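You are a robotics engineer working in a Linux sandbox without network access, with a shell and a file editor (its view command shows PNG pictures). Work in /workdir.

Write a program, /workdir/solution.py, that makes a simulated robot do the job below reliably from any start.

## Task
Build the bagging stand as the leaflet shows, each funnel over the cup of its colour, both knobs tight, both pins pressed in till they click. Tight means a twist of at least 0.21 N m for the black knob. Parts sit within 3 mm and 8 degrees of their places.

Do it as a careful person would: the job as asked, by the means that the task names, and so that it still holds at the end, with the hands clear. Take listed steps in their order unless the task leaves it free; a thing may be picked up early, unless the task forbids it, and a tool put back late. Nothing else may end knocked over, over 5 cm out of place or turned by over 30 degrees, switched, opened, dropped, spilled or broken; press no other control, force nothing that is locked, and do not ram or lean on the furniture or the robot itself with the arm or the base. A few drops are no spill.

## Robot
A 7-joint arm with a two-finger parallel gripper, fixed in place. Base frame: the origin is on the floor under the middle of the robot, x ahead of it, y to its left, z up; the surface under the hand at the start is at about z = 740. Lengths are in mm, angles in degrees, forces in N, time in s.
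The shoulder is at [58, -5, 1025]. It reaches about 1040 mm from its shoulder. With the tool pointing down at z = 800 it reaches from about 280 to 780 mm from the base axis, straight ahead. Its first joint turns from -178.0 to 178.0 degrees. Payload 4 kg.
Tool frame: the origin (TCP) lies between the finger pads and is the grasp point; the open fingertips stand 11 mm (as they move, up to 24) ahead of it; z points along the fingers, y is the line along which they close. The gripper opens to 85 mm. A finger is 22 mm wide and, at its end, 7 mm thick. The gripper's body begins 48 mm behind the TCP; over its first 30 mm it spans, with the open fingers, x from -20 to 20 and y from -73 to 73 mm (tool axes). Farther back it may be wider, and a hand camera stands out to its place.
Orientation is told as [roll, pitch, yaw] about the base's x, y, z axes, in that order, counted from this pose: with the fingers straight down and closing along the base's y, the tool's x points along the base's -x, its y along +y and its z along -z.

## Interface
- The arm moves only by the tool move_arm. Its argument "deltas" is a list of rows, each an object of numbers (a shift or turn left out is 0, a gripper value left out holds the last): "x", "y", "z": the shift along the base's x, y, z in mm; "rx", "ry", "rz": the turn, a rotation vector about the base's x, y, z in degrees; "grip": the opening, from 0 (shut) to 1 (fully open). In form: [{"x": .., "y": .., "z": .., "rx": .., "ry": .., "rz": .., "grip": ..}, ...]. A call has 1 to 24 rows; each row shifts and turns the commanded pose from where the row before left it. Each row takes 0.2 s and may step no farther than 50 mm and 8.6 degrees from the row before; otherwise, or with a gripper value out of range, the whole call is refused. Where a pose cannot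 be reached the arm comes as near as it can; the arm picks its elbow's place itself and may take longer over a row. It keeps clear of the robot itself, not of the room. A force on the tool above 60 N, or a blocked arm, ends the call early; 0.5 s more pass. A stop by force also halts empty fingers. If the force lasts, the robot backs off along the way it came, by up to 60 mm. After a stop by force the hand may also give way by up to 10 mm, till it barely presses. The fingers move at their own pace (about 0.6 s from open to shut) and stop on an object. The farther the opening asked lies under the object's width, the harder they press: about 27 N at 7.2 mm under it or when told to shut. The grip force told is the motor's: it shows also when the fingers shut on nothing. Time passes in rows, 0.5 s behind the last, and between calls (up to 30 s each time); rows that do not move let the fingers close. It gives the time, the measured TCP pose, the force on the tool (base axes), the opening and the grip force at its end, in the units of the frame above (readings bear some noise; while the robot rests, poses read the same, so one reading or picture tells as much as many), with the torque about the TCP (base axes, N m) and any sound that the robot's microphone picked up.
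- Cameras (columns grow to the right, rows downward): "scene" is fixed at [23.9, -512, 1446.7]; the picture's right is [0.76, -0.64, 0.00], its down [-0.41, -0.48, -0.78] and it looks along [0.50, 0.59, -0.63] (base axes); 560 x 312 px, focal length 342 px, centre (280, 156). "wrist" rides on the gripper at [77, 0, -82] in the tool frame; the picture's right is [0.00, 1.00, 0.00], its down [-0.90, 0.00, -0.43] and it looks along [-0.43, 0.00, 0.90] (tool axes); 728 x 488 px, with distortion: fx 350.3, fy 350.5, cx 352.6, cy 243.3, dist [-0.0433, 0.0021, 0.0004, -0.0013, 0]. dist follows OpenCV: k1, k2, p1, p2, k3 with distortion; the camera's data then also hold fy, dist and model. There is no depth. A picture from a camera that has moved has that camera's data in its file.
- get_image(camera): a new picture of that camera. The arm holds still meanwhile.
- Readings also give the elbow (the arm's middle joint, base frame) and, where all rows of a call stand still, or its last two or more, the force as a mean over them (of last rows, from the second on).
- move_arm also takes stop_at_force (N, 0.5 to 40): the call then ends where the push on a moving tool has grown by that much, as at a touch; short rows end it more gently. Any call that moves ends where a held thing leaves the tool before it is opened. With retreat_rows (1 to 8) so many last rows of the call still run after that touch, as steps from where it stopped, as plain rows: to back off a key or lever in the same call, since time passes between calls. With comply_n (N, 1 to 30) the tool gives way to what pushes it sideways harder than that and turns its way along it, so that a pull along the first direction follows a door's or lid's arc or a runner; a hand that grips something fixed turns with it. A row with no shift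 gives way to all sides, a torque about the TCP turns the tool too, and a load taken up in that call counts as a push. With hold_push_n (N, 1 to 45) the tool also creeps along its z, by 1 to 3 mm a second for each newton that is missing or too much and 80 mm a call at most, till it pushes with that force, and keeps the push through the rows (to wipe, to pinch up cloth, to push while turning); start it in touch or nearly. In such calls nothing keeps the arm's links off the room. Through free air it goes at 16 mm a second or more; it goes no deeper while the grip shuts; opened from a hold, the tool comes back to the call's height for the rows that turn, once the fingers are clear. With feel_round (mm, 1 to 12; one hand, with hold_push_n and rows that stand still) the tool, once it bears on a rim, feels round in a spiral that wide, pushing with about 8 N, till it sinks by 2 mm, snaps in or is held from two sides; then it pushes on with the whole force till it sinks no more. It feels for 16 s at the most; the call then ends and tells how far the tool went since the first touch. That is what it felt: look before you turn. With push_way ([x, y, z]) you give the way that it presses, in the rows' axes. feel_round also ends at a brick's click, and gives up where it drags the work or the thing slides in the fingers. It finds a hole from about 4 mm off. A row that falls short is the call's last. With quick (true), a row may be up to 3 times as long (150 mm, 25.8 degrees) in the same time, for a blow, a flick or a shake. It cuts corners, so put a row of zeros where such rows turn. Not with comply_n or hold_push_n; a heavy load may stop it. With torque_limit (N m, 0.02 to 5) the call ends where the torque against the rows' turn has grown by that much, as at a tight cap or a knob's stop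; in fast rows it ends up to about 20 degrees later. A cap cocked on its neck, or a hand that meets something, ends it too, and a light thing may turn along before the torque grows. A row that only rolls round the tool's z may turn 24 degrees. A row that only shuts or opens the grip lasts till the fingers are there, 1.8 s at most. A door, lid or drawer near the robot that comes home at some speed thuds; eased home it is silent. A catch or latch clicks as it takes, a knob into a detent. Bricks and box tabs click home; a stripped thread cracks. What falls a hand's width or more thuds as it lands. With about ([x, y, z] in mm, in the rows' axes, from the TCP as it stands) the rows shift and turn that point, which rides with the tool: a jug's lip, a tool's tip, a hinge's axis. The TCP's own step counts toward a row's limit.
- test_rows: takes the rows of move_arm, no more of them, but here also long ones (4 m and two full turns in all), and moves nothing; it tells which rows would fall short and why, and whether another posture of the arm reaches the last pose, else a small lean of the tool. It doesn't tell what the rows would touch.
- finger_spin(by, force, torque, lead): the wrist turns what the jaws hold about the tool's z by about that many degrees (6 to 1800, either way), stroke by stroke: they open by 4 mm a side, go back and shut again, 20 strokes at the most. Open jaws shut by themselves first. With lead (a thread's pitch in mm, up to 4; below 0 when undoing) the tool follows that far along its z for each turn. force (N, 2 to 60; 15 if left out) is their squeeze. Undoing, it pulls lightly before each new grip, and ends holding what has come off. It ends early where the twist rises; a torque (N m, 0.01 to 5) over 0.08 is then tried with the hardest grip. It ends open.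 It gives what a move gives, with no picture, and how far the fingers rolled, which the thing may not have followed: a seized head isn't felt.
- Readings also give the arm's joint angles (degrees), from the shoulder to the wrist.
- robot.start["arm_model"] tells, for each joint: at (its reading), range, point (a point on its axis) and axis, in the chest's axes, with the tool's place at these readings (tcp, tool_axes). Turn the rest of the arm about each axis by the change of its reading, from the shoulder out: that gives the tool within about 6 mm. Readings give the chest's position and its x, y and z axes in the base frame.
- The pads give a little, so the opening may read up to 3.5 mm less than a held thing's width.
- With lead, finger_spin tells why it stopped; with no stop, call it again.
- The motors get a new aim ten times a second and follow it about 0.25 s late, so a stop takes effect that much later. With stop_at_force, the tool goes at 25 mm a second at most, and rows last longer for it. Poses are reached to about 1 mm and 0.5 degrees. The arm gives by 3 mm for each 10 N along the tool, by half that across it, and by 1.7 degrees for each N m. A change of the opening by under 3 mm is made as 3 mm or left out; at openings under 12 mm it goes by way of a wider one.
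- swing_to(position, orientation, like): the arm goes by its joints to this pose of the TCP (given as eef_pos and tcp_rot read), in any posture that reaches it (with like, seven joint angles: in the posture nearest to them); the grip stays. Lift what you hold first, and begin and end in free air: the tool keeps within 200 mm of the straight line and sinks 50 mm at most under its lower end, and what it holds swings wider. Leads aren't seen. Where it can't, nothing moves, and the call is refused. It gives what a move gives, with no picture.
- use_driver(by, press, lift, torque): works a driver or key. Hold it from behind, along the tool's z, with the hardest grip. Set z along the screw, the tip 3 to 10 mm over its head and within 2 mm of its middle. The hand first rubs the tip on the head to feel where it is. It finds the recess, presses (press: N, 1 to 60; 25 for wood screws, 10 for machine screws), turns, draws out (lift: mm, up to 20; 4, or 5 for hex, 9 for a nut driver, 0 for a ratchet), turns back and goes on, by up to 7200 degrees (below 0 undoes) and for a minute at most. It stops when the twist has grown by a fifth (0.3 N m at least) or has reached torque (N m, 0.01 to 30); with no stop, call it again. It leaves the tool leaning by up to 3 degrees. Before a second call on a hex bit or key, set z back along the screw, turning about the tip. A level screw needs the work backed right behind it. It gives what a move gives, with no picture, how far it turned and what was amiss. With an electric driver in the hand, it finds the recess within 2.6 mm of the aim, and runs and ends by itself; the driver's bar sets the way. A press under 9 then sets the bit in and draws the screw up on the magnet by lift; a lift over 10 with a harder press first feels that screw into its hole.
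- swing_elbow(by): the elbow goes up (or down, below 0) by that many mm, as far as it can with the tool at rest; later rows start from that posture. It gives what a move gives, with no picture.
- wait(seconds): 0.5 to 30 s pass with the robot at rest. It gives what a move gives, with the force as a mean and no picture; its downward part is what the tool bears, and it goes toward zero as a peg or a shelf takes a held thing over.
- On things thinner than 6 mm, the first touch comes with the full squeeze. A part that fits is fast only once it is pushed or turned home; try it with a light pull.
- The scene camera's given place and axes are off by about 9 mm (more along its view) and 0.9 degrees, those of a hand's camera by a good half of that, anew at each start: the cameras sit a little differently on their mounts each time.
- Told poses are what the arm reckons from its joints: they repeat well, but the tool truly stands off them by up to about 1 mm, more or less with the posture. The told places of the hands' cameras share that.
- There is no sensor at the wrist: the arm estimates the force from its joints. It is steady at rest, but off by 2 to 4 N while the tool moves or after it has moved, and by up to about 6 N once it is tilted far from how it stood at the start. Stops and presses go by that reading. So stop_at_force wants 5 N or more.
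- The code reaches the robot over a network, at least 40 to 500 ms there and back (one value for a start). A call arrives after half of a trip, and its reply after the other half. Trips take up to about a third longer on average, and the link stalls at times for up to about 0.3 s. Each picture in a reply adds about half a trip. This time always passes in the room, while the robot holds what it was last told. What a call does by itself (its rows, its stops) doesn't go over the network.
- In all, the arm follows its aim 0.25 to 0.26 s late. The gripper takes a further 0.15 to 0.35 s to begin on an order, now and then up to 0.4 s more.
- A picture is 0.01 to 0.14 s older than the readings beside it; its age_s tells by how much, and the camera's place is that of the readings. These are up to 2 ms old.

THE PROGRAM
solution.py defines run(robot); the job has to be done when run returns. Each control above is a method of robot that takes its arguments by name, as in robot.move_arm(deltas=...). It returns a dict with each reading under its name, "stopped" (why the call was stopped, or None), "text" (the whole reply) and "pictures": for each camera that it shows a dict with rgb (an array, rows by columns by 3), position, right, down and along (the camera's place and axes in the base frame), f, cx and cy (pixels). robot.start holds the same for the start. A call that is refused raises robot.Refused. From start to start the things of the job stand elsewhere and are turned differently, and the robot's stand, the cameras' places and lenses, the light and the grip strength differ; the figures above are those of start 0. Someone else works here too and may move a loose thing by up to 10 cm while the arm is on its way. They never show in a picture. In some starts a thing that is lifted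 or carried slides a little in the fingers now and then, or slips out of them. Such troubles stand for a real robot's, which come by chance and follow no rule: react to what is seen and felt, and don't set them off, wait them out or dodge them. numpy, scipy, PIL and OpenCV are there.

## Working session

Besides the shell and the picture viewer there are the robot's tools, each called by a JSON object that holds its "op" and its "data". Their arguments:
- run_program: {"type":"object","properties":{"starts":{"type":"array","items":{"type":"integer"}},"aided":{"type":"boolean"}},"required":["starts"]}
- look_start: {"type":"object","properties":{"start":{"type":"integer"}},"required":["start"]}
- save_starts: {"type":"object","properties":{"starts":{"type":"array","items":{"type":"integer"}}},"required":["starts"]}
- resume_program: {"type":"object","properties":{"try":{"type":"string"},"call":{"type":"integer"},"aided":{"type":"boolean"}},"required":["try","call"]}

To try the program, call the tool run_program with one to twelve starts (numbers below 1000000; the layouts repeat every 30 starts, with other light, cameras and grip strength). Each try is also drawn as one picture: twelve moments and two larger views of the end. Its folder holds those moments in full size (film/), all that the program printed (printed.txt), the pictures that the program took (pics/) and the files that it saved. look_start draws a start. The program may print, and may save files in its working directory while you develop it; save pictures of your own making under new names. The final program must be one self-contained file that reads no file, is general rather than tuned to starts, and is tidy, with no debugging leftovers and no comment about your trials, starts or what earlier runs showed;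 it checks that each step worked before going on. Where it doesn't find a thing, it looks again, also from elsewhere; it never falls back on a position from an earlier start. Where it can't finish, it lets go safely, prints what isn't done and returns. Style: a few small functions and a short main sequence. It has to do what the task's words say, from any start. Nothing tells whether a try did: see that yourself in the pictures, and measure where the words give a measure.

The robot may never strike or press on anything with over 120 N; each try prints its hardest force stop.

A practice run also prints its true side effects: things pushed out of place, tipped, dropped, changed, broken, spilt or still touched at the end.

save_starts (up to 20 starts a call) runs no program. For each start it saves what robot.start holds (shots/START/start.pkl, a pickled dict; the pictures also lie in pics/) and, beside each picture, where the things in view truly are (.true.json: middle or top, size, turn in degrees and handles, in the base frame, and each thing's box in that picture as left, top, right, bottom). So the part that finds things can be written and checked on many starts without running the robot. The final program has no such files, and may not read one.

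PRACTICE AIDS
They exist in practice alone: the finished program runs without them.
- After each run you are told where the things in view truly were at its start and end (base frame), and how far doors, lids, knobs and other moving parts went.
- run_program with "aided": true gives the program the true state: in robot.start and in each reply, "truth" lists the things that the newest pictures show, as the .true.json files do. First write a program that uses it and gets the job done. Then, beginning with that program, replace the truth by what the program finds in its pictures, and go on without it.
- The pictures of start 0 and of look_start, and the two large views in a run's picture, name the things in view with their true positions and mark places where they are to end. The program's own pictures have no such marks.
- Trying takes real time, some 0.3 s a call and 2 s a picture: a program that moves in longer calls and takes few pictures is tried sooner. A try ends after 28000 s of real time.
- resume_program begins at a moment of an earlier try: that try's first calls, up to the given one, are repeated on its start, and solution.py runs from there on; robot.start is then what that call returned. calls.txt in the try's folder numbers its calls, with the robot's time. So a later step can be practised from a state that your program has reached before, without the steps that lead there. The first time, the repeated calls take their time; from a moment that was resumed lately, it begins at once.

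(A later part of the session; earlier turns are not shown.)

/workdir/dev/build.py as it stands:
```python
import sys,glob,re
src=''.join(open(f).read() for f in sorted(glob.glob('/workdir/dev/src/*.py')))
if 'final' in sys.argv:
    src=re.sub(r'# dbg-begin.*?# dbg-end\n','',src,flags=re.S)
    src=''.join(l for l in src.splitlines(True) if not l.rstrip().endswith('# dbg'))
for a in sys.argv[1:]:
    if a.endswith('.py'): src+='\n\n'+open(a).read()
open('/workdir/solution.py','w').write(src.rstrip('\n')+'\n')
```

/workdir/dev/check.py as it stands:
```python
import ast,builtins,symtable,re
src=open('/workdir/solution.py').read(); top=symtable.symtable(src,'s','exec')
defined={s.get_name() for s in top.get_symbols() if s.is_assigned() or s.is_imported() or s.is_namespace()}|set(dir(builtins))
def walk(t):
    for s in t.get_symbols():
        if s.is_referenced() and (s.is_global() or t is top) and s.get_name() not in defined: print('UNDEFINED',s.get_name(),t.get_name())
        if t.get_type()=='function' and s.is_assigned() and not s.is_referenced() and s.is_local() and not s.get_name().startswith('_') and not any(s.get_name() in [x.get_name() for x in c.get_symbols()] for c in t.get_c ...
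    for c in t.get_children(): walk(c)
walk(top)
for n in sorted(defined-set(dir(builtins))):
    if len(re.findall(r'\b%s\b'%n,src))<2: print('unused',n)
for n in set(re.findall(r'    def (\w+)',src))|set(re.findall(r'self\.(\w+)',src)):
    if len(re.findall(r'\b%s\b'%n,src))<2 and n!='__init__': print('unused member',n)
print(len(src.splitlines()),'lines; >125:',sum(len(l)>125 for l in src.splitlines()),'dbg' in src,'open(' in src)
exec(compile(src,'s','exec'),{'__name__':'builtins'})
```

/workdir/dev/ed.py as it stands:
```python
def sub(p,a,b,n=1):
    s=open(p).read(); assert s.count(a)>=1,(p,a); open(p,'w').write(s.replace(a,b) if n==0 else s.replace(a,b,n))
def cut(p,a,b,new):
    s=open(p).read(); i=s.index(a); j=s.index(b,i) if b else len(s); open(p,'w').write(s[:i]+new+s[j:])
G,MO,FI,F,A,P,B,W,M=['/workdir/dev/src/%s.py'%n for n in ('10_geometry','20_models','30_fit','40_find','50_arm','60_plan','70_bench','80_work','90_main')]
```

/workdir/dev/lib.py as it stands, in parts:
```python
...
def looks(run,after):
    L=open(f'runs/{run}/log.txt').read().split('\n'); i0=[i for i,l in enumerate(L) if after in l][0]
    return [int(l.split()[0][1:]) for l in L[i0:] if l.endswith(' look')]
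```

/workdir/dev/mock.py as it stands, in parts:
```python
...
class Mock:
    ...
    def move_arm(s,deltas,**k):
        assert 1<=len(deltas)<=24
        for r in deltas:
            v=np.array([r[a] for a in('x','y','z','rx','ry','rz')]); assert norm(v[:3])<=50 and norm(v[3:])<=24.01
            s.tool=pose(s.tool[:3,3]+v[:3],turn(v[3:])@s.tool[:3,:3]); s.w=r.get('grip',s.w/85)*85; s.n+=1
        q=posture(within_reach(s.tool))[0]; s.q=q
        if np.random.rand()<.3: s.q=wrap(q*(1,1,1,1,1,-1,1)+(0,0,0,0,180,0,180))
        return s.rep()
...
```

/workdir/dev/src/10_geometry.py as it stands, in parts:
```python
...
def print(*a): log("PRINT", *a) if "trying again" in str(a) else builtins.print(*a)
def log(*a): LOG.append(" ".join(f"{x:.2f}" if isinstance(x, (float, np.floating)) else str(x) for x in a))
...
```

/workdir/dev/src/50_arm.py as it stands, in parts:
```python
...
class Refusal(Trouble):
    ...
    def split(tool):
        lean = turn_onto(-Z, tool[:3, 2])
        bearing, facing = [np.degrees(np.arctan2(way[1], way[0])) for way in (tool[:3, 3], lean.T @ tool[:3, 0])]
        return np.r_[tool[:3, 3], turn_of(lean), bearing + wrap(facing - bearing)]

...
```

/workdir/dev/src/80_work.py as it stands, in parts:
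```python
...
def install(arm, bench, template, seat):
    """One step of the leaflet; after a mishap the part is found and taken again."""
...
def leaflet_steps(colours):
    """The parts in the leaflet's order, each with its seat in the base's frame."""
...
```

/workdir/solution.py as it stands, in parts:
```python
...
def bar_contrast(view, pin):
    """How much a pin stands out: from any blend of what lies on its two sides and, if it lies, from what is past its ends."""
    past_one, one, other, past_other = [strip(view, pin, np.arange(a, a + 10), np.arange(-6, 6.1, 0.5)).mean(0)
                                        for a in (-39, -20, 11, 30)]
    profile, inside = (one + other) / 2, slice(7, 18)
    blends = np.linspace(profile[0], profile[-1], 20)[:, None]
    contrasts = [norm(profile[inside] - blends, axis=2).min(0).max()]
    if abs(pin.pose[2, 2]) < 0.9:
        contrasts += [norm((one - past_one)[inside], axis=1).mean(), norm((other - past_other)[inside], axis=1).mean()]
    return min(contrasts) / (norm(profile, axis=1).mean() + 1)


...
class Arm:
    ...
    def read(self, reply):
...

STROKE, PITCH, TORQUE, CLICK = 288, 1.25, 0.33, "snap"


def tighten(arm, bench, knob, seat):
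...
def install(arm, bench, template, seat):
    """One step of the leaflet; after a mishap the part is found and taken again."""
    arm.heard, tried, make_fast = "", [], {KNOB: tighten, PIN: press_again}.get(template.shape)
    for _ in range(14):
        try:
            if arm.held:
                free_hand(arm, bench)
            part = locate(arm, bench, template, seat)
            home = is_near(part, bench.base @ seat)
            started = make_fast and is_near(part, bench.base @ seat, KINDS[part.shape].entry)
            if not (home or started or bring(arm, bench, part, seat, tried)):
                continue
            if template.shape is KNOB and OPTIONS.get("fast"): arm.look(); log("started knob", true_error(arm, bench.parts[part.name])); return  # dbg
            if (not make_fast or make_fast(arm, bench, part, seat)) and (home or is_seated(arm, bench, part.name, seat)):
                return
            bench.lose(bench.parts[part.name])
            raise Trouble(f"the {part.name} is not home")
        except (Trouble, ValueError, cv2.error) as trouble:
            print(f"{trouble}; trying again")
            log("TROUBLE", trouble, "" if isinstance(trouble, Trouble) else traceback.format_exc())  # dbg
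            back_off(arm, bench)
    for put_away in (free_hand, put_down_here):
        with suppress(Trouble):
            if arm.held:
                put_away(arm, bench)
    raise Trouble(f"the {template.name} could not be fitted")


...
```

```bash
cd /workdir && cat > /tmp/e.py <<'E'
exec(open('/workdir/dev/ed.py').read())
sub(W,'for _ in range(14):','for _ in range(ATTEMPTS):')
sub(W,'STROKE, PITCH, TORQUE, CLICK = 288, 1.25, 0.33, "snap"\n','STROKE, PITCH, TORQUE, CLICK = 288, 1.25, 0.33, "snap"\nATTEMPTS = 22   # how often a part may be taken or looked for\n')
sub(F,'"""How much a pin stands out: from any blend of what lies on its two sides and, if it lies, from what is past its ends."""','"""How much a pin stands out from any blend of its two sides and, if it lies, from what is past its ends."""')
E
python /tmp/e.py; python dev/build.py final; python dev/check.py | grep -v "unused local"; cp solution.py dev/final_v2.py; tail -32 solution.py
```

```text
unused run
2075 lines; >125: 0 False False


# ---------------------------------------------------------------- the job

def leaflet_steps(colours):
    """The parts in the leaflet's order, each with its seat in the base's frame."""
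    sides = list(zip(("left", "right"), ROD_X))
    bottoms = ([(f"{colour} cup", x, ROW_Y, BASE_TOP - 12) for colour, x in zip(colours, SEAT_X)]
               + [(f"{side} tube", x, ROW_Y, BASE_TOP) for side, x in sides]
               + [("bridge", 0, ROW_Y, BASE_TOP + 70)]
               + [(f"{side} washer", x, ROW_Y, BRIDGE_TOP) for side, x in sides]
               + [(f"{side} knob", x, ROW_Y, BRIDGE_TOP + 8) for side, x in sides]
               + [(f"{colour} funnel", x, ROW_Y, BRIDGE_TOP - 20) for colour, x in zip(colours, SEAT_X)]
               + [(f"{which} pin", PIN_X, y, BASE_TOP - 12) for which, y in zip(("far", "near"), PIN_Y)]
               + [("pad", PIN_X + 60, np.mean(PIN_Y), BASE_TOP), ("keeper", PIN_X, np.mean(PIN_Y), BASE_TOP + 11)])
    parts = {part.name: part for part in KIT + STORED}
    return [(parts[name], pose((x, y, z + parts[name].shape.half[2]), turn(90 * (name == "keeper") * Z)))
            for name, x, y, z in bottoms]


def run(robot):
    arm, steps = Arm(robot), leaflet_steps(COLOURS)
    try:
        bench, colours = explore(arm)
        steps = leaflet_steps(colours)
        while steps:
            install(arm, bench, *steps[0])
            steps.pop(0)
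        print("The stand is built.")
    except Trouble as trouble:
        print(f"Stopped: {trouble}. Not fitted: {', '.join(part.name for part, _ in steps)}.")
    arm.go(within_reach(raised(80)(arm.tool)))
```

{"op": "run_program", "data": {"starts": [1004,1005,1006,1007]}}

```text
start 1004: the program ran to its end; ended at 1548 s after 760 calls; force stops 0; side effects: none; picture: runs/050_start1004/film.png
truly, at the start (base frame, mm): funnel bridge middle [304.0, 276.0, 765.0], turned -45.0 degrees; blue catch cup middle [251.0, 513.0, 777.0], turned -45.0 degrees; blue stand funnel middle [228.0, 764.0, 761.0], turned -168.0 degrees; yellow catch cup middle [315.0, 576.0, 777.0], turned -45.0 degrees; yellow stand funnel middle [106.0, 467.0, 780.0], turned -60.0 degrees; red catch cup middle [149.0, 377.0, 775.0], turned -159.0 degrees; red stand funnel middle [146.0, 624.0, 779.0], turned -128.0 degrees; spacer tube middle [681.0, 152.0, 784.0], turned 82.0 degrees; thick washer middle [696.0, 258.0, 750.0], turned -151.0 degrees; spacer tube middle [614.0, 201.0, 784.0], turned -6.0 degrees; thick washer middle [609.0, 319.0, 753.0], turned -46.0 degrees; bag pad middle [481.0, 85.0, 762.0], turned -45.0 degrees; brass keeper bar middle [622.0, 56.0, 750.0], turned 136.0 degrees; black knob middle [767.0, 217.0, 754.0], turned 133.0 degrees; black knob middle [513.0, 190.0, 758.0], turned 173.0 degrees; bag pin middle [670.0, 235.0, 777.0], turned -45.0 degrees
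truly, at the end (base frame, mm): funnel bridge middle [445.0, 417.0, 839.0], turned -45.0 degrees; blue catch cup middle [393.0, 467.0, 779.0], turned -12.0 degrees; blue stand funnel middle [395.0, 468.0, 853.0], turned -136.0 degrees; yellow catch cup middle [444.0, 416.0, 779.0], turned -72.0 degrees; yellow stand funnel middle [445.0, 417.0, 853.0], turned -53.0 degrees; red catch cup middle [496.0, 366.0, 779.0], turned 102.0 degrees; red stand funnel middle [495.0, 365.0, 853.0], turned 143.0 degrees; spacer tube middle [357.0, 505.0, 800.0], turned 125.0 degrees; bag pad middle [383.0, 356.0, 770.0], turned -45.0 degrees; brass keeper bar middle [342.0, 399.0, 782.0], turned 135.0 degrees; black knob middle [532.0, 328.0, 860.0], turned 17.0 degrees; black knob middle [357.0, 504.0, 860.0], turned 137.0 degrees; bag pin middle [353.0, 410.0, 780.0], turned -31.0 degrees; bag pin middle [330.0, 387.0, 779.0], turned 31.0 degrees; bagging stand work board middle [375.0, 347.0, 755.0], turned -45.0 degrees; stand base middle [415.0, 387.0, 806.0], turned -45.0 degrees
the far pin does not click and is taken to be upside down; trying again
the far pin does not click and is taken to be upside down; trying again
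the far pin is not where it was; trying again
the far pin does not click and is taken to be upside down; trying again
The stand is built.

start 1005: the program ran to its end; ended at 1101 s after 541 calls; force stops 0; side effects: none; picture: runs/050_start1005/film.png
truly, at the start (base frame, mm): funnel bridge middle [339.0, 311.0, 765.0], turned -45.0 degrees; blue catch cup middle [286.0, 548.0, 777.0], turned -45.0 degrees; blue stand funnel middle [296.0, 750.0, 770.0], turned -114.0 degrees; yellow catch cup middle [350.0, 612.0, 777.0], turned -45.0 degrees; yellow stand funnel middle [109.0, 460.0, 779.0], turned 50.0 degrees; red catch cup middle [266.0, 277.0, 771.0], turned -2.0 degrees; red stand funnel middle [219.0, 615.0, 781.0], turned -45.0 degrees; spacer tube middle [610.0, 315.0, 784.0], turned -15.0 degrees; thick washer middle [724.0, 371.0, 744.0], turned -124.0 degrees; spacer tube middle [682.0, 403.0, 749.0], turned 124.0 degrees; thick washer middle [633.0, 258.0, 753.0], turned -45.0 degrees; bag pad middle [516.0, 120.0, 762.0], turned -45.0 degrees; brass keeper bar middle [506.0, 220.0, 755.0], turned 45.0 degrees; black knob middle [792.0, 375.0, 749.0], turned -128.0 degrees; black knob middle [323.0, 226.0, 752.0], turned -78.0 degrees; bag pin middle [706.0, 270.0, 777.0], turned -45.0 degrees
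truly, at the end (base frame, mm): funnel bridge middle [479.0, 451.0, 839.0], turned -45.0 degrees; blue catch cup middle [429.0, 502.0, 779.0], turned -6.0 degrees; blue stand funnel middle [428.0, 502.0, 853.0], turned -96.0 degrees; yellow catch cup middle [479.0, 451.0, 779.0], turned -61.0 degrees; yellow stand funnel middle [478.0, 450.0, 853.0], turned -134.0 degrees; red catch cup middle [531.0, 400.0, 779.0], turned 32.0 degrees; red stand funnel middle [530.0, 399.0, 853.0], turned -118.0 degrees; spacer tube middle [567.0, 363.0, 800.0], turned 11.0 degrees; spacer tube middle [392.0, 539.0, 800.0], turned 120.0 degrees; thick washer middle [392.0, 538.0, 847.0], turned -15.0 degrees; bag pad middle [418.0, 390.0, 770.0], turned -45.0 degrees; brass keeper bar middle [376.0, 434.0, 782.0], turned 135.0 degrees; black knob middle [567.0, 363.0, 860.0], turned -150.0 degrees; black knob middle [391.0, 538.0, 860.0], turned -71.0 degrees; bag pin middle [387.0, 444.0, 779.0], turned -15.0 degrees; bag pin middle [365.0, 421.0, 779.0], turned -28.0 degrees
the left tube is not where it was; trying again
stopped on the way: stopped in row 9: the held thing left the tool; the commanded pose is now the measured one; trying again
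The stand is built.

start 1006: the program ran to its end; ended at 1069 s after 535 calls; force stops 0; side effects: none; picture: runs/050_start1006/film.png
truly, at the start (base frame, mm): funnel bridge middle [410.0, 130.0, 765.0], turned -90.0 degrees; blue catch cup middle [540.0, 335.0, 777.0], turned -90.0 degrees; blue stand funnel middle [625.0, 338.0, 781.0], turned -51.0 degrees; yellow catch cup middle [699.0, 484.0, 766.0], turned 2.0 degrees; yellow stand funnel middle [457.0, 389.0, 779.0], turned 97.0 degrees; red catch cup middle [502.0, 549.0, 761.0], turned -174.0 degrees; red stand funnel middle [364.0, 425.0, 779.0], turned -70.0 degrees; spacer tube middle [619.0, -37.0, 784.0], turned -108.0 degrees; thick washer middle [612.0, -110.0, 753.0], turned -68.0 degrees; spacer tube middle [848.0, -99.0, 775.0], turned 64.0 degrees; thick washer middle [684.0, -168.0, 744.0], turned 174.0 degrees; bag pad middle [400.0, -130.0, 762.0], turned -90.0 degrees; brass keeper bar middle [469.0, -143.0, 755.0], turned 37.0 degrees; black knob middle [617.0, -248.0, 753.0], turned 147.0 degrees; black knob middle [509.0, -248.0, 753.0], turned -32.0 degrees; bag pin middle [640.0, -158.0, 777.0], turned -90.0 degrees
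truly, at the end (base frame, mm): funnel bridge middle [609.0, 130.0, 839.0], turned -90.0 degrees; blue catch cup middle [608.0, 202.0, 779.0], turned -73.0 degrees; blue stand funnel middle [609.0, 203.0, 853.0], turned -48.0 degrees; yellow catch cup middle [608.0, 131.0, 779.0], turned -18.0 degrees; yellow stand funnel middle [609.0, 131.0, 853.0], turned 93.0 degrees; red catch cup middle [609.0, 58.0, 779.0], turned 98.0 degrees; red stand funnel middle [609.0, 59.0, 853.0], turned -79.0 degrees; spacer tube middle [609.0, 7.0, 800.0], turned -66.0 degrees; spacer tube middle [609.0, 255.0, 800.0], turned 59.0 degrees; thick washer middle [608.0, 254.0, 847.0], turned -164.0 degrees; bag pad middle [522.0, 132.0, 770.0], turned -90.0 degrees; brass keeper bar middle [523.0, 190.0, 782.0], turned 90.0 degrees; black knob middle [609.0, 255.0, 860.0], turned -126.0 degrees; black knob middle [608.0, 7.0, 860.0], turned -148.0 degrees; bag pin middle [538.0, 191.0, 779.0], turned -60.0 degrees; bag pin middle [506.0, 191.0, 779.0], turned -31.0 degrees
stopped on the way: stopped in row 10: the held thing left the tool; the commanded pose is now the measured one; trying again
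The stand is built.

start 1007: the program ran to its end; ended at 1267 s after 590 calls; force stops 0; side effects: none; picture: runs/050_start1007/film.png
truly, at the start (base frame, mm): funnel bridge middle [360.0, -70.0, 765.0], turned -90.0 degrees; blue catch cup middle [490.0, 135.0, 777.0], turned -90.0 degrees; blue stand funnel middle [591.0, 180.0, 779.0], turned -152.0 degrees; yellow catch cup middle [584.0, 350.0, 761.0], turned -6.0 degrees; yellow stand funnel middle [399.0, 274.0, 779.0], turned 124.0 degrees; red catch cup middle [282.0, 88.0, 771.0], turned 169.0 degrees; red stand funnel middle [490.0, 230.0, 781.0], turned -90.0 degrees; spacer tube middle [558.0, -391.0, 784.0], turned 22.0 degrees; thick washer middle [545.0, -311.0, 753.0], turned -133.0 degrees; spacer tube middle [655.0, -112.0, 756.0], turned -89.0 degrees; thick washer middle [560.0, -444.0, 750.0], turned 9.0 degrees; bag pad middle [350.0, -330.0, 762.0], turned -90.0 degrees; brass keeper bar middle [493.0, -414.0, 755.0], turned -18.0 degrees; black knob middle [752.0, -360.0, 749.0], turned -130.0 degrees; black knob middle [435.0, -407.0, 758.0], turned -141.0 degrees; bag pin middle [590.0, -358.0, 777.0], turned -90.0 degrees
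truly, at the end (base frame, mm): funnel bridge middle [559.0, -70.0, 839.0], turned -90.0 degrees; blue catch cup middle [559.0, 3.0, 779.0], turned -47.0 degrees; blue stand funnel middle [559.0, 3.0, 853.0], turned -123.0 degrees; yellow catch cup middle [559.0, -70.0, 779.0], turned 122.0 degrees; yellow stand funnel middle [559.0, -69.0, 853.0], turned 33.0 degrees; red catch cup middle [559.0, -141.0, 779.0], turned -159.0 degrees; red stand funnel middle [559.0, -142.0, 853.0], turned -168.0 degrees; spacer tube middle [559.0, -193.0, 800.0], turned 55.0 degrees; bag pad middle [474.0, -69.0, 770.0], turned -90.0 degrees; brass keeper bar middle [473.0, -8.0, 782.0], turned 90.0 degrees; black knob middle [559.0, -193.0, 860.0], turned 163.0 degrees; black knob middle [559.0, 55.0, 860.0], turned -105.0 degrees; bag pin middle [489.0, -9.0, 779.0], turned -59.0 degrees; bag pin middle [457.0, -9.0, 779.0], turned -19.0 degrees; bagging stand work board middle [461.0, -70.0, 755.0], turned -90.0 degrees; stand base middle [517.0, -70.0, 806.0], turned -90.0 degrees
The stand is built.
```

```bash
cd /workdir; ls runs/050_start1004; sed -n '1,3p;470,475p' runs/050_start1004/calls.txt | cut -c1-250; grep -c . runs/050_start1004/calls.txt; grep -n -i -E "snap|click" runs/050_start1004/calls.txt | cut -c1-200
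```

```text
calls.txt
film
film.png
pics
printed.txt
solution.py
1 1.2 s move_arm
2 6.7 s move_arm
3 7.5 s move_arm
470 955.9 s move_arm
471 956.0 s get_image
472 956.9 s move_arm
473 957.0 s get_image
474 957.9 s move_arm
475 962.2 s move_arm
760
```

View /workdir/runs/050_start1004/film.png

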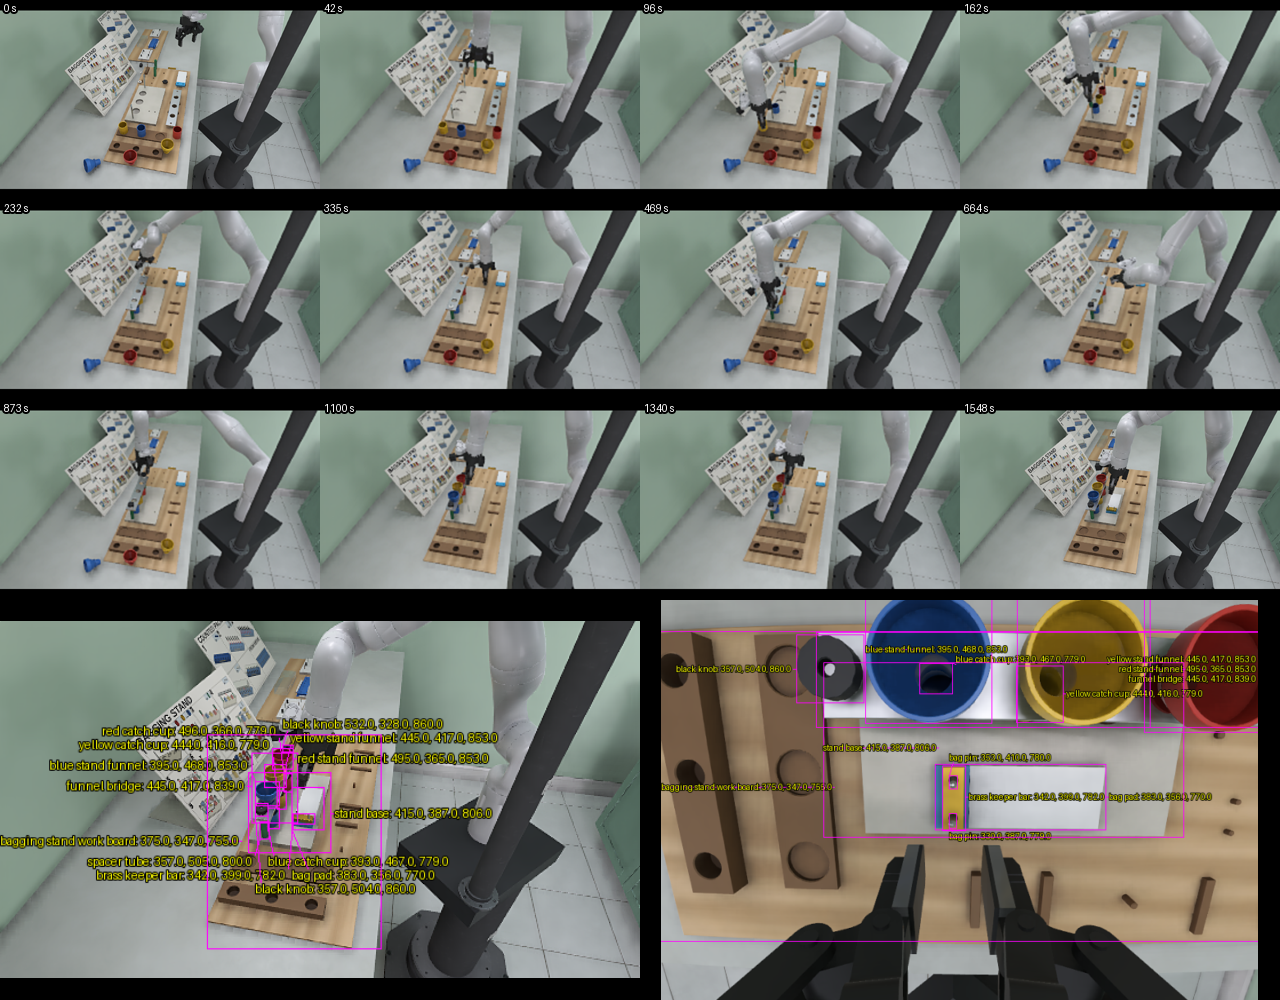

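```bash
cd /workdir && cat > dev/x9.py <<'E'
steps = leaflet_steps(colours)
for part, seat in steps[5:6] + steps[10:13]:
    bench.parts["ghost " + part.name] = replace(part, name="ghost", pose=bench.base @ seat)
import builtins as _b
globals()["ATTEMPTS"] = 1
for part, seat in steps[13:15]:
    log("=== pin", part.name)
    try: install(arm, bench, part, seat)
    except Trouble as t: _b.print(t)
E
echo "dict(stop=0, then='/workdir/dev/x9.py')" > options.txt; sed -i 's/^ATTEMPTS = 22 /ATTEMPTS = 1 /' dev/src/80_work.py; python dev/build.py; sed -i 's/^ATTEMPTS = 1 /ATTEMPTS = 22 /' dev/src/80_work.py; awk '$1>=505 && $1<=580 {printf "%s:%s:%s ", $1,$2,substr($4,1,1)}' runs/050_start1004/calls.txt
```

```text
505:1004.0:g 506:1005.0:m 507:1009.2:m 508:1010.8:m 509:1012.2:m 510:1012.3:g 511:1015.4:m 512:1015.5:g 513:1016.3:m 514:1017.1:m 515:1019.6:m 516:1021.0:m 517:1022.4:m 518:1026.4:m 519:1026.5:g 520:1027.4:m 521:1028.2:m 522:1028.2:g 523:1029.2:m 524:1032.1:m 525:1033.7:m 526:1037.5:m 527:1039.3:m 528:1041.9:m 529:1045.5:m 530:1047.4:m 531:1048.8:m 532:1050.4:m 533:1051.2:m 534:1052.0:m 535:1054.3:m 536:1055.7:m 537:1060.3:m 538:1061.9:m 539:1062.7:m 540:1064.0:m 541:1065.0:m 542:1067.0:m 543:1068.0:m 544:1069.0:m 545:1100.2:m 546:1103.7:s 547:1107.2:s 548:1108.6:m 549:1108.7:g 550:1109.5:m 551:1112.1:m 552:1113.5:m 553:1114.9:m 554:1116.6:m 555:1119.0:s 556:1121.4:s 557:1123.8:s 558:1126.2:s 559:1128.5:s 560:1129.9:m 561:1130.0:g 562:1130.8:m 563:1133.5:m 564:1134.7:m 565:1136.0:m 566:1140.9:m 567:1141.0:g 568:1142.3:m 569:1142.4:g 570:1143.6:m 571:1143.7:g 572:1156.9:m 573:1157.0:g 574:1157.8:m 575:1160.4:m 576:1162.0:m 577:1163.3:m 578:1164.7:m 579:1169.3:m 580:1169.4:g 
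```

{"op": "run_program", "data": {"starts": [1004], "aided": true}}

```text
start 1004: the program ran to its end; ended at 128 s after 70 calls; force stops 0; side effects: none; picture: runs/051_start1004/film.png
truly, at the start (base frame, mm): funnel bridge middle [304.0, 276.0, 765.0], turned -45.0 degrees; blue catch cup middle [251.0, 513.0, 777.0], turned -45.0 degrees; blue stand funnel middle [228.0, 764.0, 761.0], turned -168.0 degrees; yellow catch cup middle [315.0, 576.0, 777.0], turned -45.0 degrees; yellow stand funnel middle [106.0, 467.0, 780.0], turned -60.0 degrees; red catch cup middle [149.0, 377.0, 775.0], turned -159.0 degrees; red stand funnel middle [146.0, 624.0, 779.0], turned -128.0 degrees; spacer tube middle [681.0, 152.0, 784.0], turned 82.0 degrees; thick washer middle [696.0, 258.0, 750.0], turned -151.0 degrees; spacer tube middle [614.0, 201.0, 784.0], turned -6.0 degrees; thick washer middle [609.0, 319.0, 753.0], turned -46.0 degrees; bag pad middle [481.0, 85.0, 762.0], turned -45.0 degrees; brass keeper bar middle [622.0, 56.0, 750.0], turned 136.0 degrees; black knob middle [767.0, 217.0, 754.0], turned 133.0 degrees; black knob middle [513.0, 190.0, 758.0], turned 173.0 degrees; bag pin middle [670.0, 235.0, 777.0], turned -45.0 degrees
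truly, at the end (base frame, mm): funnel bridge middle [304.0, 276.0, 765.0], turned -45.0 degrees; blue catch cup middle [251.0, 513.0, 777.0], turned -45.0 degrees; blue stand funnel middle [228.0, 764.0, 761.0], turned -168.0 degrees; yellow catch cup middle [315.0, 576.0, 777.0], turned -45.0 degrees; yellow stand funnel middle [107.0, 467.0, 780.0], turned -60.0 degrees; red catch cup middle [149.0, 377.0, 775.0], turned -159.0 degrees; red stand funnel middle [146.0, 624.0, 779.0], turned -128.0 degrees; spacer tube middle [614.0, 201.0, 784.0], turned -6.0 degrees; bag pad middle [481.0, 85.0, 762.0], turned -45.0 degrees; brass keeper bar middle [622.0, 56.0, 750.0], turned 136.0 degrees; black knob middle [767.0, 217.0, 754.0], turned 133.0 degrees; black knob middle [513.0, 190.0, 758.0], turned 172.0 degrees; bag pin middle [352.0, 408.0, 779.0], turned 0.0 degrees; bag pin middle [329.0, 386.0, 779.0], turned 16.0 degrees; bagging stand work board middle [375.0, 347.0, 755.0], turned -45.0 degrees; stand base middle [414.0, 385.0, 806.0], turned -45.0 degrees
```

```bash
cd /workdir && sed -n '/^=== pin/,$p' runs/051_start1004/log.txt | grep -v -E "look$|^PRINT|^board|^base" | sed -E 's/ +/ /g; s/\[[^]]*\. [^]]*\. [^]]*\. [^]]*\. [^]]*\]//; s/the force on the tool changed by as much/F/' | cut -c1-130 | head -70
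```

```text
=== pin far pin
plan far pin True 0.72 22 leans 12.00 12.00
#31 [657. 232.6 849.8]  [1.7 0.2 0.7] 21.80 t=67/60 
confirm far pin 0.76 [-1.63 -0.29 -0. ] 1.97 | truth [ 1.3 0.9 -0. ] tilt 0
#33 [657.9 233.5 845.6]  [1.9 0.5 2.9] 21.80 t=68/61 
#34 [660.5 231.7 846.5]  [1.7 0.2 1.5] 21.80 t=69/62 
#35 [666.9 233.5 807.2]  [0.6 0.6 2. ] 21.80 t=71/63 
#36 [666.9 233.6 807.5]  [1. 0.9 1.9] 5.90 t=73/65 
#37 [666.8 233.6 832.8]  [ 0.8 -0.3 0.3] 5.90 t=74/66 
#38 [349.5 404.7 849.2]  [0.4 0.1 1.9] 5.90 t=78/70 
held 0.59 [0.22 0.05 0.4 ] [-0. 1.13 -0. ] | truth [0.9 0.6 0.5] tilt 2
#40 [348.8 404.9 830.4]  [1.3 1.3 2.1] 5.90 t=79/72 
held 0.57 [0.11 0.06 0.25] [-0. 0.68 -0. ] | truth [0.7 0.7 0.6] tilt 1
#42 [349.5 405. 831.7]  [1.6 0.4 1.9] 5.90 t=80/74 
#43 [349.6 404.8 814.4]  [-0.4 1.1 0.5] 5.90 t=84/83 stopped in row 18: F 
#44 [349.8 405.5 813. ]  [-1.1 -1. 10.6] 5.90 t=87/88 
#45 [350. 405.8 809.5]  [ 0.3 -0.6 12. ] 5.90 t=89/95 snap
pressed snap 0.32
#46 [349.9 405.7 809.5]  [0.6 0.9 1.8] 12.90 t=91/97 
#47 [349.4 405. 849.2]  [1.3 0.5 0.4] 12.90 t=93/98 
seated? far pin 0.68 [ 0.3 0.79 -0.08] 0.17 | truth [1. 1.8 0.8] tilt 1
=== pin near pin
plan near pin True 0.04 22 leans 0.00 0.00
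#49 [699.9 202.8 845.8]  [1. 0.9 2. ] 21.80 t=97/101 
#50 [700.6 203.3 926.2]  [ 3. -0.4 1. ] 21.80 t=98/101 
straighten  [18. 58. 0. 33. 0. 89. 12.] 0 0 45.00
#51 [700.7 203.4 931.2]  [ 3.3 0.6 -0.2] 21.80 t=99/102 
swung [-0.67 -0.21 -2.3 0.62 1.9 -0.61 -0.73]
#52 [701.9 203.1 852. ]  [ 1.7 -0.3 2.1] 21.80 t=100/102 
confirm near pin 0.73 [-0.48 0.24 -0.04] 0.32 | truth [0.4 0.8 0.8] tilt 0
#54 [700.3 202.7 846.6]  [1.7 1.1 2. ] 21.80 t=101/104 
#55 [700.8 202.3 806.7]  [1.7 1.1 2.9] 21.80 t=103/105 
#56 [700.5 202.6 806.8]  [0.5 2.1 2.3] 5.50 t=104/107 
#57 [700.5 202.7 831.9]  [ 0.3 1.6 -0.5] 5.50 t=106/109 
#58 [328.8 384.3 848.4]  [1. 0.1 2.6] 5.50 t=110/113 
held 0.70 [-1.38 0.01 0.51] [-0.05 -0.22 -0. ] | truth [0.2 1.9 1.7] tilt 0
#60 [328.2 385.3 831.6]  [2.2 0.7 3. ] 5.50 t=111/116 
held 0.73 [0.17 0.02 0.12] [-0.02 0.34 -0. ] | truth [-0.3 1.5 1.6] tilt 0
#62 [329. 386.3 831.8]  [1.7 0.8 2.2] 5.50 t=112/119 
#63 [328.6 385.6 819.2]  [-0.4 1.1 2.8] 5.50 t=115/125 stopped in row 13: F 
#64 [328.6 385.6 819.3]  [-1.3 -0.4 8.8] 5.50 t=116/128 
felt {} 9.86 None
#65 [329.6 384.9 813.7]  [-1.1 0.6 1.4] 5.50 t=120/137 stopped in row 5: it sank and bears again, or is held from t 
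felt {'feel_round': 3} 4.26 [0.9, -0.7, -5.6]
#66 [328.9 385.6 812.6]  [-3. -0.7 11.1] 5.50 t=122/141 
#67 [329. 385.3 808.7]  [-0.9 -1. 10.8] 5.50 t=125/147 snap
pressed snap -0.74
#68 [328.8 385.2 808.7]  [2.1 0.3 0.5] 12.90 t=126/150 
#69 [330.1 385.3 849.6]  [ 1.9 -0.4 0.6] 12.90 t=128/150 
seated? near pin 0.70 [ 0.2 0.7 -0.15] 0.08 | truth [0.4 1.5 0.6] tilt 2
```

```bash
cd /workdir && python - <<'E'
import glob,re,collections
C=collections.Counter(); heard=collections.Counter()
for f in sorted(glob.glob('runs/0[2-5]*/log.txt')):
    L=open(f).read().split('\n'); pin=False
    for i,l in enumerate(L):
        m=re.match(r'plan (.*?) (True|False)',l)
        if m: pin='pin' in m.group(1)
        if pin and l.startswith("felt {'feel_round"):
            nxt=[x for x in L[i:i+8] if x.startswith('pressed')]
            print(f[5:-8],L[i-1].split('t=')[1].split(' ',1)[1][18:][:62],'|',l[22:50],'|',nxt[:1])
        if l.startswith('#') and 't=' in l:
            w=l.split()[-1]
            if w in('snap','click','thud','crack'): heard[w]+=1
print(heard)
E
python - <<'E'
import cv2,glob,os,numpy as np
run='/workdir/runs/050_start1004'
calls=[l.split() for l in open(run+'/calls.txt')]; looks=[int(c[0]) for c in calls if c[3]=='get_image']
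files=sorted(glob.glob(run+'/pics/*_wrist.png'),key=lambda f:int(os.path.basename(f).split('_')[0]))
P=dict(zip(looks[::-1],files[::-1])); L=[c for c in looks if 511<c<715]; print(L)
ims=[]
for c in L[:40]:
    im=cv2.imread(P[c])[190:430,250:460].copy(); cv2.putText(im,str(c),(3,15),0,.5,(0,0,255),1); ims.append(im)
while len(ims)%8: ims.append(ims[0]*0)
cv2.imwrite('/tmp/a.png',np.vstack([np.hstack(ims[i:i+8]) for i in range(0,len(ims),8)]))
E
```

```text
020_start0  |  1.28 [-3.9, -0.1, -5.5] | []
021_start37 it sank and bears again, or is held from t  |  2.76 [-1.1, -1.5, -6.4] | ['pressed snap -1.64']
021_start37 it sank and bears again, or is held from t  |  4.21 [0.6, -1.6, -7.1] | ['pressed snap 0.21']
027_start138 it sank and bears again, or is held from t  |  1.60 [-0.3, -1.6, -8.5] | ['pressed snap -0.40']
027_start138 it sank and bears again, or is held from t  |  0.18 [0.1, -2.3, -9.6] | ['pressed snap -1.82']
029_start154 it sank and bears again, or is held from t  |  5.36 [-0.2, 0.0, -6.0] | ['pressed snap 0.66']
029_start166 it sank and bears again, or is held from t  |  4.02 [-1.0, -0.5, -6.9] | ['pressed snap 0.62']
030_start153 it sank and bears again, or is held from t  |  4.59 [-0.4, -0.1, -5.5] | ['pressed snap -1.01']
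030_start159 it sank and bears again, or is held from t  |  2.68 [-1.1, -0.1, -8.8] | ['pressed snap 0.38']
034_start161 it sank and bears again, or is held from t  |  4.07 [0.7, -0.6, -6.6] | ['pressed snap 0.17']
034_start162 it sank and bears again, or is held from t  |  1.30 [0.0, -0.6, -9.6] | ['pressed snap -0.70']
035_start195 it sank and bears again, or is held from t  |  0.56 [-4.6, -4.7, -10.6] | ['pressed snap -2.24']
035_start197 it sank and bears again, or is held from t  |  3.53 [-0.3, -0.1, -6.9] | ['pressed snap -10.07']
035_start199 it sank and bears again, or is held from t  |  2.77 [0.9, -0.7, -6.9] | ['pressed snap -0.93']
036_start204 it sank and bears again, or is held from t  |  2.97 [-0.3, -0.3, -7.5] | ['pressed snap -0.03']
036_start205 it sank and bears again, or is held from t  |  2.26 [-0.9, -0.7, -7.2] | ['pressed snap -1.04']
037_start207 it sank and bears again, or is held from t  |  2.71 [-1.0, -1.0, -6.7] | ['pressed snap -8.89']
037_start207 it sank and bears again, or is held from t  |  3.96 [-0.3, -1.1, -6.5] | ['pressed snap 0.26']
037_start208 it sank and bears again, or is held from t  |  4.62 [-4.6, 0.4, -7.3] | ['pressed snap -0.48']
037_start208 it sank and bears again, or is held from t  |  1.47 [-4.9, -1.6, -10.3] | ['pressed snap -0.53']
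038_start211 it sank and bears again, or is held from t  |  4.78 [-0.7, 0.0, -6.4] | ['pressed snap -2.22']
038_start213 it sank and bears again, or is held from t  |  3.89 [-0.3, -0.3, -6.2] | ['pressed snap -0.41']
038_start223 it sank and bears again, or is held from t  |  4.47 [-0.7, 0.5, -6.0] | ['pressed snap 1.27']
039_start211 it sank and bears again, or is held from t  |  4.27 [-0.6, -0.1, -6.2] | ['pressed thudsnap -0.13']
039_start211  |  9.00 [1.6, -3.3, -3.2] | ['pressed thud -11.00']
039_start68  |  7.63 [0.8, -1.4, -2.8] | ['pressed  -11.07']
041_start223  |  7.92 [-0.5, -0.8, -2.1] | ['pressed  -11.48']
041_start64 it sank and bears again, or is held from t  |  1.93 [0.0, -4.9, -9.6] | ['pressed snap -0.87']
042_start300 it sank and bears again, or is held from t  |  3.66 [-1.4, 1.3, -7.9] | ['pressed  -4.94']
042_start300 it sank and bears again, or is held from t  |  2.10 [-0.4, -1.7, -7.9] | ['pressed snap -0.60']
042_start305 it sank and bears again, or is held from t  |  0.52 [-1.2, -1.0, -9.9] | ['pressed snap -1.18']
044_start304 it sank and bears again, or is held from t  |  0.95 [-0.7, -0.7, -9.4] | ['pressed snap -1.05']
044_start304 it sank and bears again, or is held from t  |  3.47 [-0.2, -0.7, -7.6] | ['pressed snap -1.03']
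044_start309 it sank and bears again, or is held from t  |  3.55 [-0.5, -0.2, -6.0] | ['pressed snap -1.25']
044_start309 it sank and bears again, or is held from t  |  2.83 [-0.6, -1.1, -7.3] | ['pressed snap -0.47']
048_start324 it sank and bears again, or is held from t  |  1.86 [-0.2, -0.1, -7.5] | ['pressed snap -1.74']
048_start327 it sank and bears again, or is held from t  |  2.39 [-0.9, -0.6, -7.4] | ['pressed snap -0.71']
048_start329 it sank and bears again, or is held from t snap |  12.11 [-1.6, -2.0, -4.3] | []
048_start329  |  11.03 [1.3, -1.7, -3.2] | []
049_start331 it sank and bears again, or is held from t  |  1.82 [1.0, -2.5, -8.2] | ['pressed snap -2.58']
049_start345  |  1.21 [-0.9, -0.8, -7.8] | ['pressed  -9.09']
049_start347 it sank and bears again, or is held from t  |  4.02 [-0.1, 0.3, -5.9] | ['pressed snap -0.88']
051_start1004 it sank and bears again, or is held from t  |  4.26 [0.9, -0.7, -5.6] | ['pressed snap -0.74']
Counter({'snap': 96, 'thud': 55})
[512, 519, 522, 549, 561, 567, 569, 571, 573, 580, 582, 584, 613, 621, 623, 625, 627, 629, 631, 649, 661, 667, 669, 671, 676, 682, 684, 690, 693, 699, 701, 710, 712]
```

View /tmp/a.png

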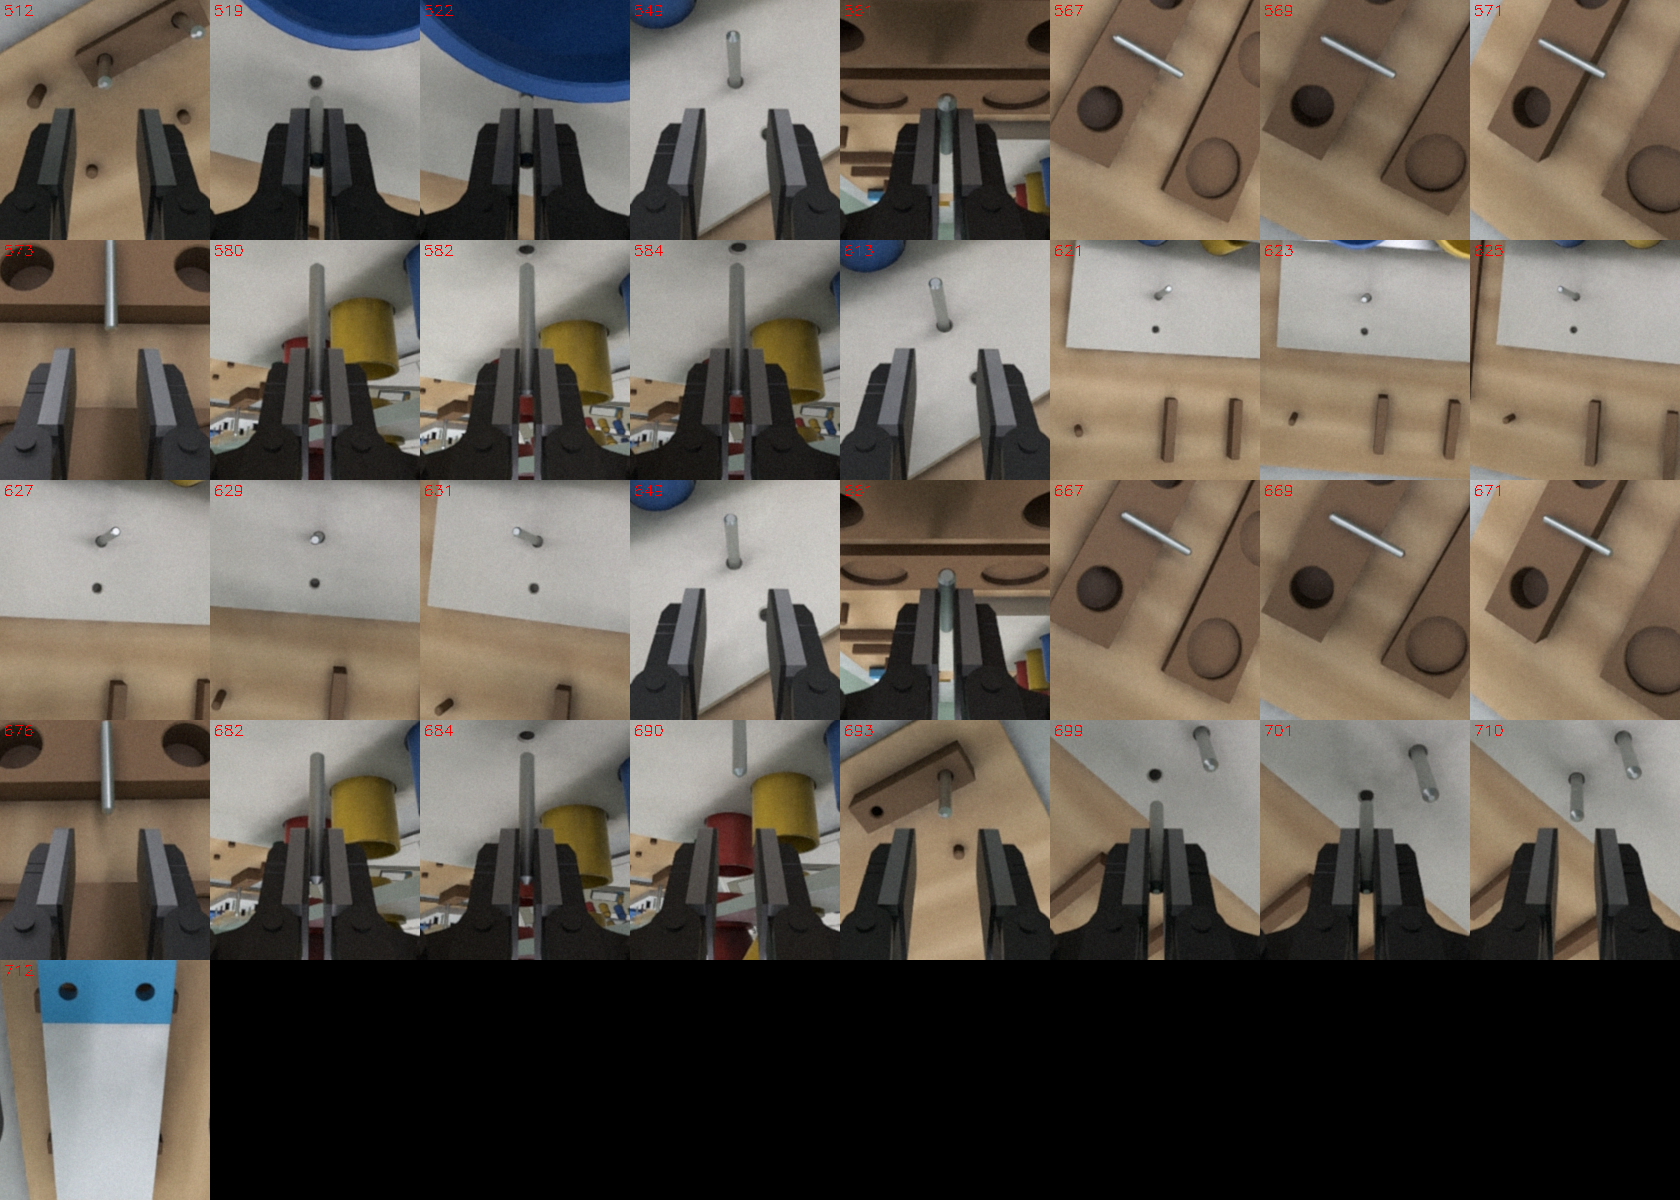

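```bash
cd /workdir && cat > solution.py <<'E'
import numpy as np
def run(robot):
    def show(r): print(np.round(r["eef_pos"],1), r["wrist_force"], r["grip_width"], r.get("heard"), "|", (r.get("stopped") or "")[:70])
    def pins():
        r = robot.get_image(camera="wrist"); print([(t["centre"], t["tilt"]) for t in r["truth"] if "pin" in t["name"]], r.get("heard"))
    print([l for l in robot.start["text"].split("\n") if not l.startswith(("joint", "chest", "elbow"))]); pins()
    for k in range(4):
        show(robot.move_arm(deltas=[{"z": -1}] * 3, stop_at_force=24)); pins()
E
```

```text
(no output)
```

{"op": "resume_program", "data": {"try": "050_start1004", "call": 526, "aided": true}}

```text
start 1004: the program ran to its end; ended at 1043 s after 9 calls; force stops 0; side effects: bs pin0 is still touched; picture: runs/052_start1004/film.png
truly, at the start (base frame, mm): funnel bridge middle [304.0, 276.0, 765.0], turned -45.0 degrees; blue catch cup middle [251.0, 513.0, 777.0], turned -45.0 degrees; blue stand funnel middle [228.0, 764.0, 761.0], turned -168.0 degrees; yellow catch cup middle [315.0, 576.0, 777.0], turned -45.0 degrees; yellow stand funnel middle [106.0, 467.0, 780.0], turned -60.0 degrees; red catch cup middle [149.0, 377.0, 775.0], turned -159.0 degrees; red stand funnel middle [146.0, 624.0, 779.0], turned -128.0 degrees; spacer tube middle [681.0, 152.0, 784.0], turned 82.0 degrees; thick washer middle [696.0, 258.0, 750.0], turned -151.0 degrees; spacer tube middle [614.0, 201.0, 784.0], turned -6.0 degrees; thick washer middle [609.0, 319.0, 753.0], turned -46.0 degrees; bag pad middle [481.0, 85.0, 762.0], turned -45.0 degrees; brass keeper bar middle [622.0, 56.0, 750.0], turned 136.0 degrees; black knob middle [767.0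, 217.0, 754.0], turned 133.0 degrees; black knob middle [513.0, 190.0, 758.0], turned 173.0 degrees; bag pin middle [670.0, 235.0, 777.0], turned -45.0 degrees
truly, at the end (base frame, mm): funnel bridge middle [444.0, 417.0, 839.0], turned -45.0 degrees; blue catch cup middle [393.0, 467.0, 779.0], turned -12.0 degrees; blue stand funnel middle [394.0, 467.0, 853.0], turned -138.0 degrees; yellow catch cup middle [444.0, 416.0, 779.0], turned -72.0 degrees; yellow stand funnel middle [444.0, 417.0, 853.0], turned -53.0 degrees; red catch cup middle [495.0, 366.0, 779.0], turned 102.0 degrees; red stand funnel middle [495.0, 365.0, 853.0], turned 143.0 degrees; spacer tube middle [357.0, 504.0, 800.0], turned 125.0 degrees; bag pad middle [481.0, 85.0, 762.0], turned -45.0 degrees; brass keeper bar middle [622.0, 55.0, 750.0], turned 135.0 degrees; black knob middle [532.0, 328.0, 860.0], turned 17.0 degrees; black knob middle [357.0, 504.0, 860.0], turned 137.0 degrees; bagging stand work board middle [375.0, 347.0, 755.0], turned -45.0 degrees; stand base middle [415.0, 386.0, 806.0], turned -45.0 degrees; bagging stand leaflet middle [670.0, 507.0, 873.0], turned -53.0 degrees
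['time_s: 1037.5', 'eef_pos: [352.4, 407.9, 812.0]', 'tcp_rot: [-0.3, 12.1, -120.4]', 'wrist_force: [0.8, 1.3, 2.1]', 'mean force: [-0.16, -0.29, 8.18]', 'ft_torque: [0.05, 0.23, 0.05]', 'grip_width: 5.9', 'finger_force: 39.1', 'the tool went since the first touch: [1.0, 0.8, -6.8]', 'stopped in row 5: it sank and bears again, or is held from two sides; the commanded pose is now the measured one']
[] None
[352.4 408.  812. ] [-0.2, -0.4, 8.0] 5.9 None | 
[] None
[352.5 408.  812. ] [-1.2, -2.0, 13.4] 5.9 None | 
[] None
[352.6 408.6 811.6] [-2.2, -3.4, 17.9] 5.9 None | 
[] None
[352.8 409.  811.1] [-2.5, -3.8, 21.5] 5.9 None | 
[] None
```

```bash
cd /workdir && cp dev/final_v2.py solution.py
```

```text
(no output)
```

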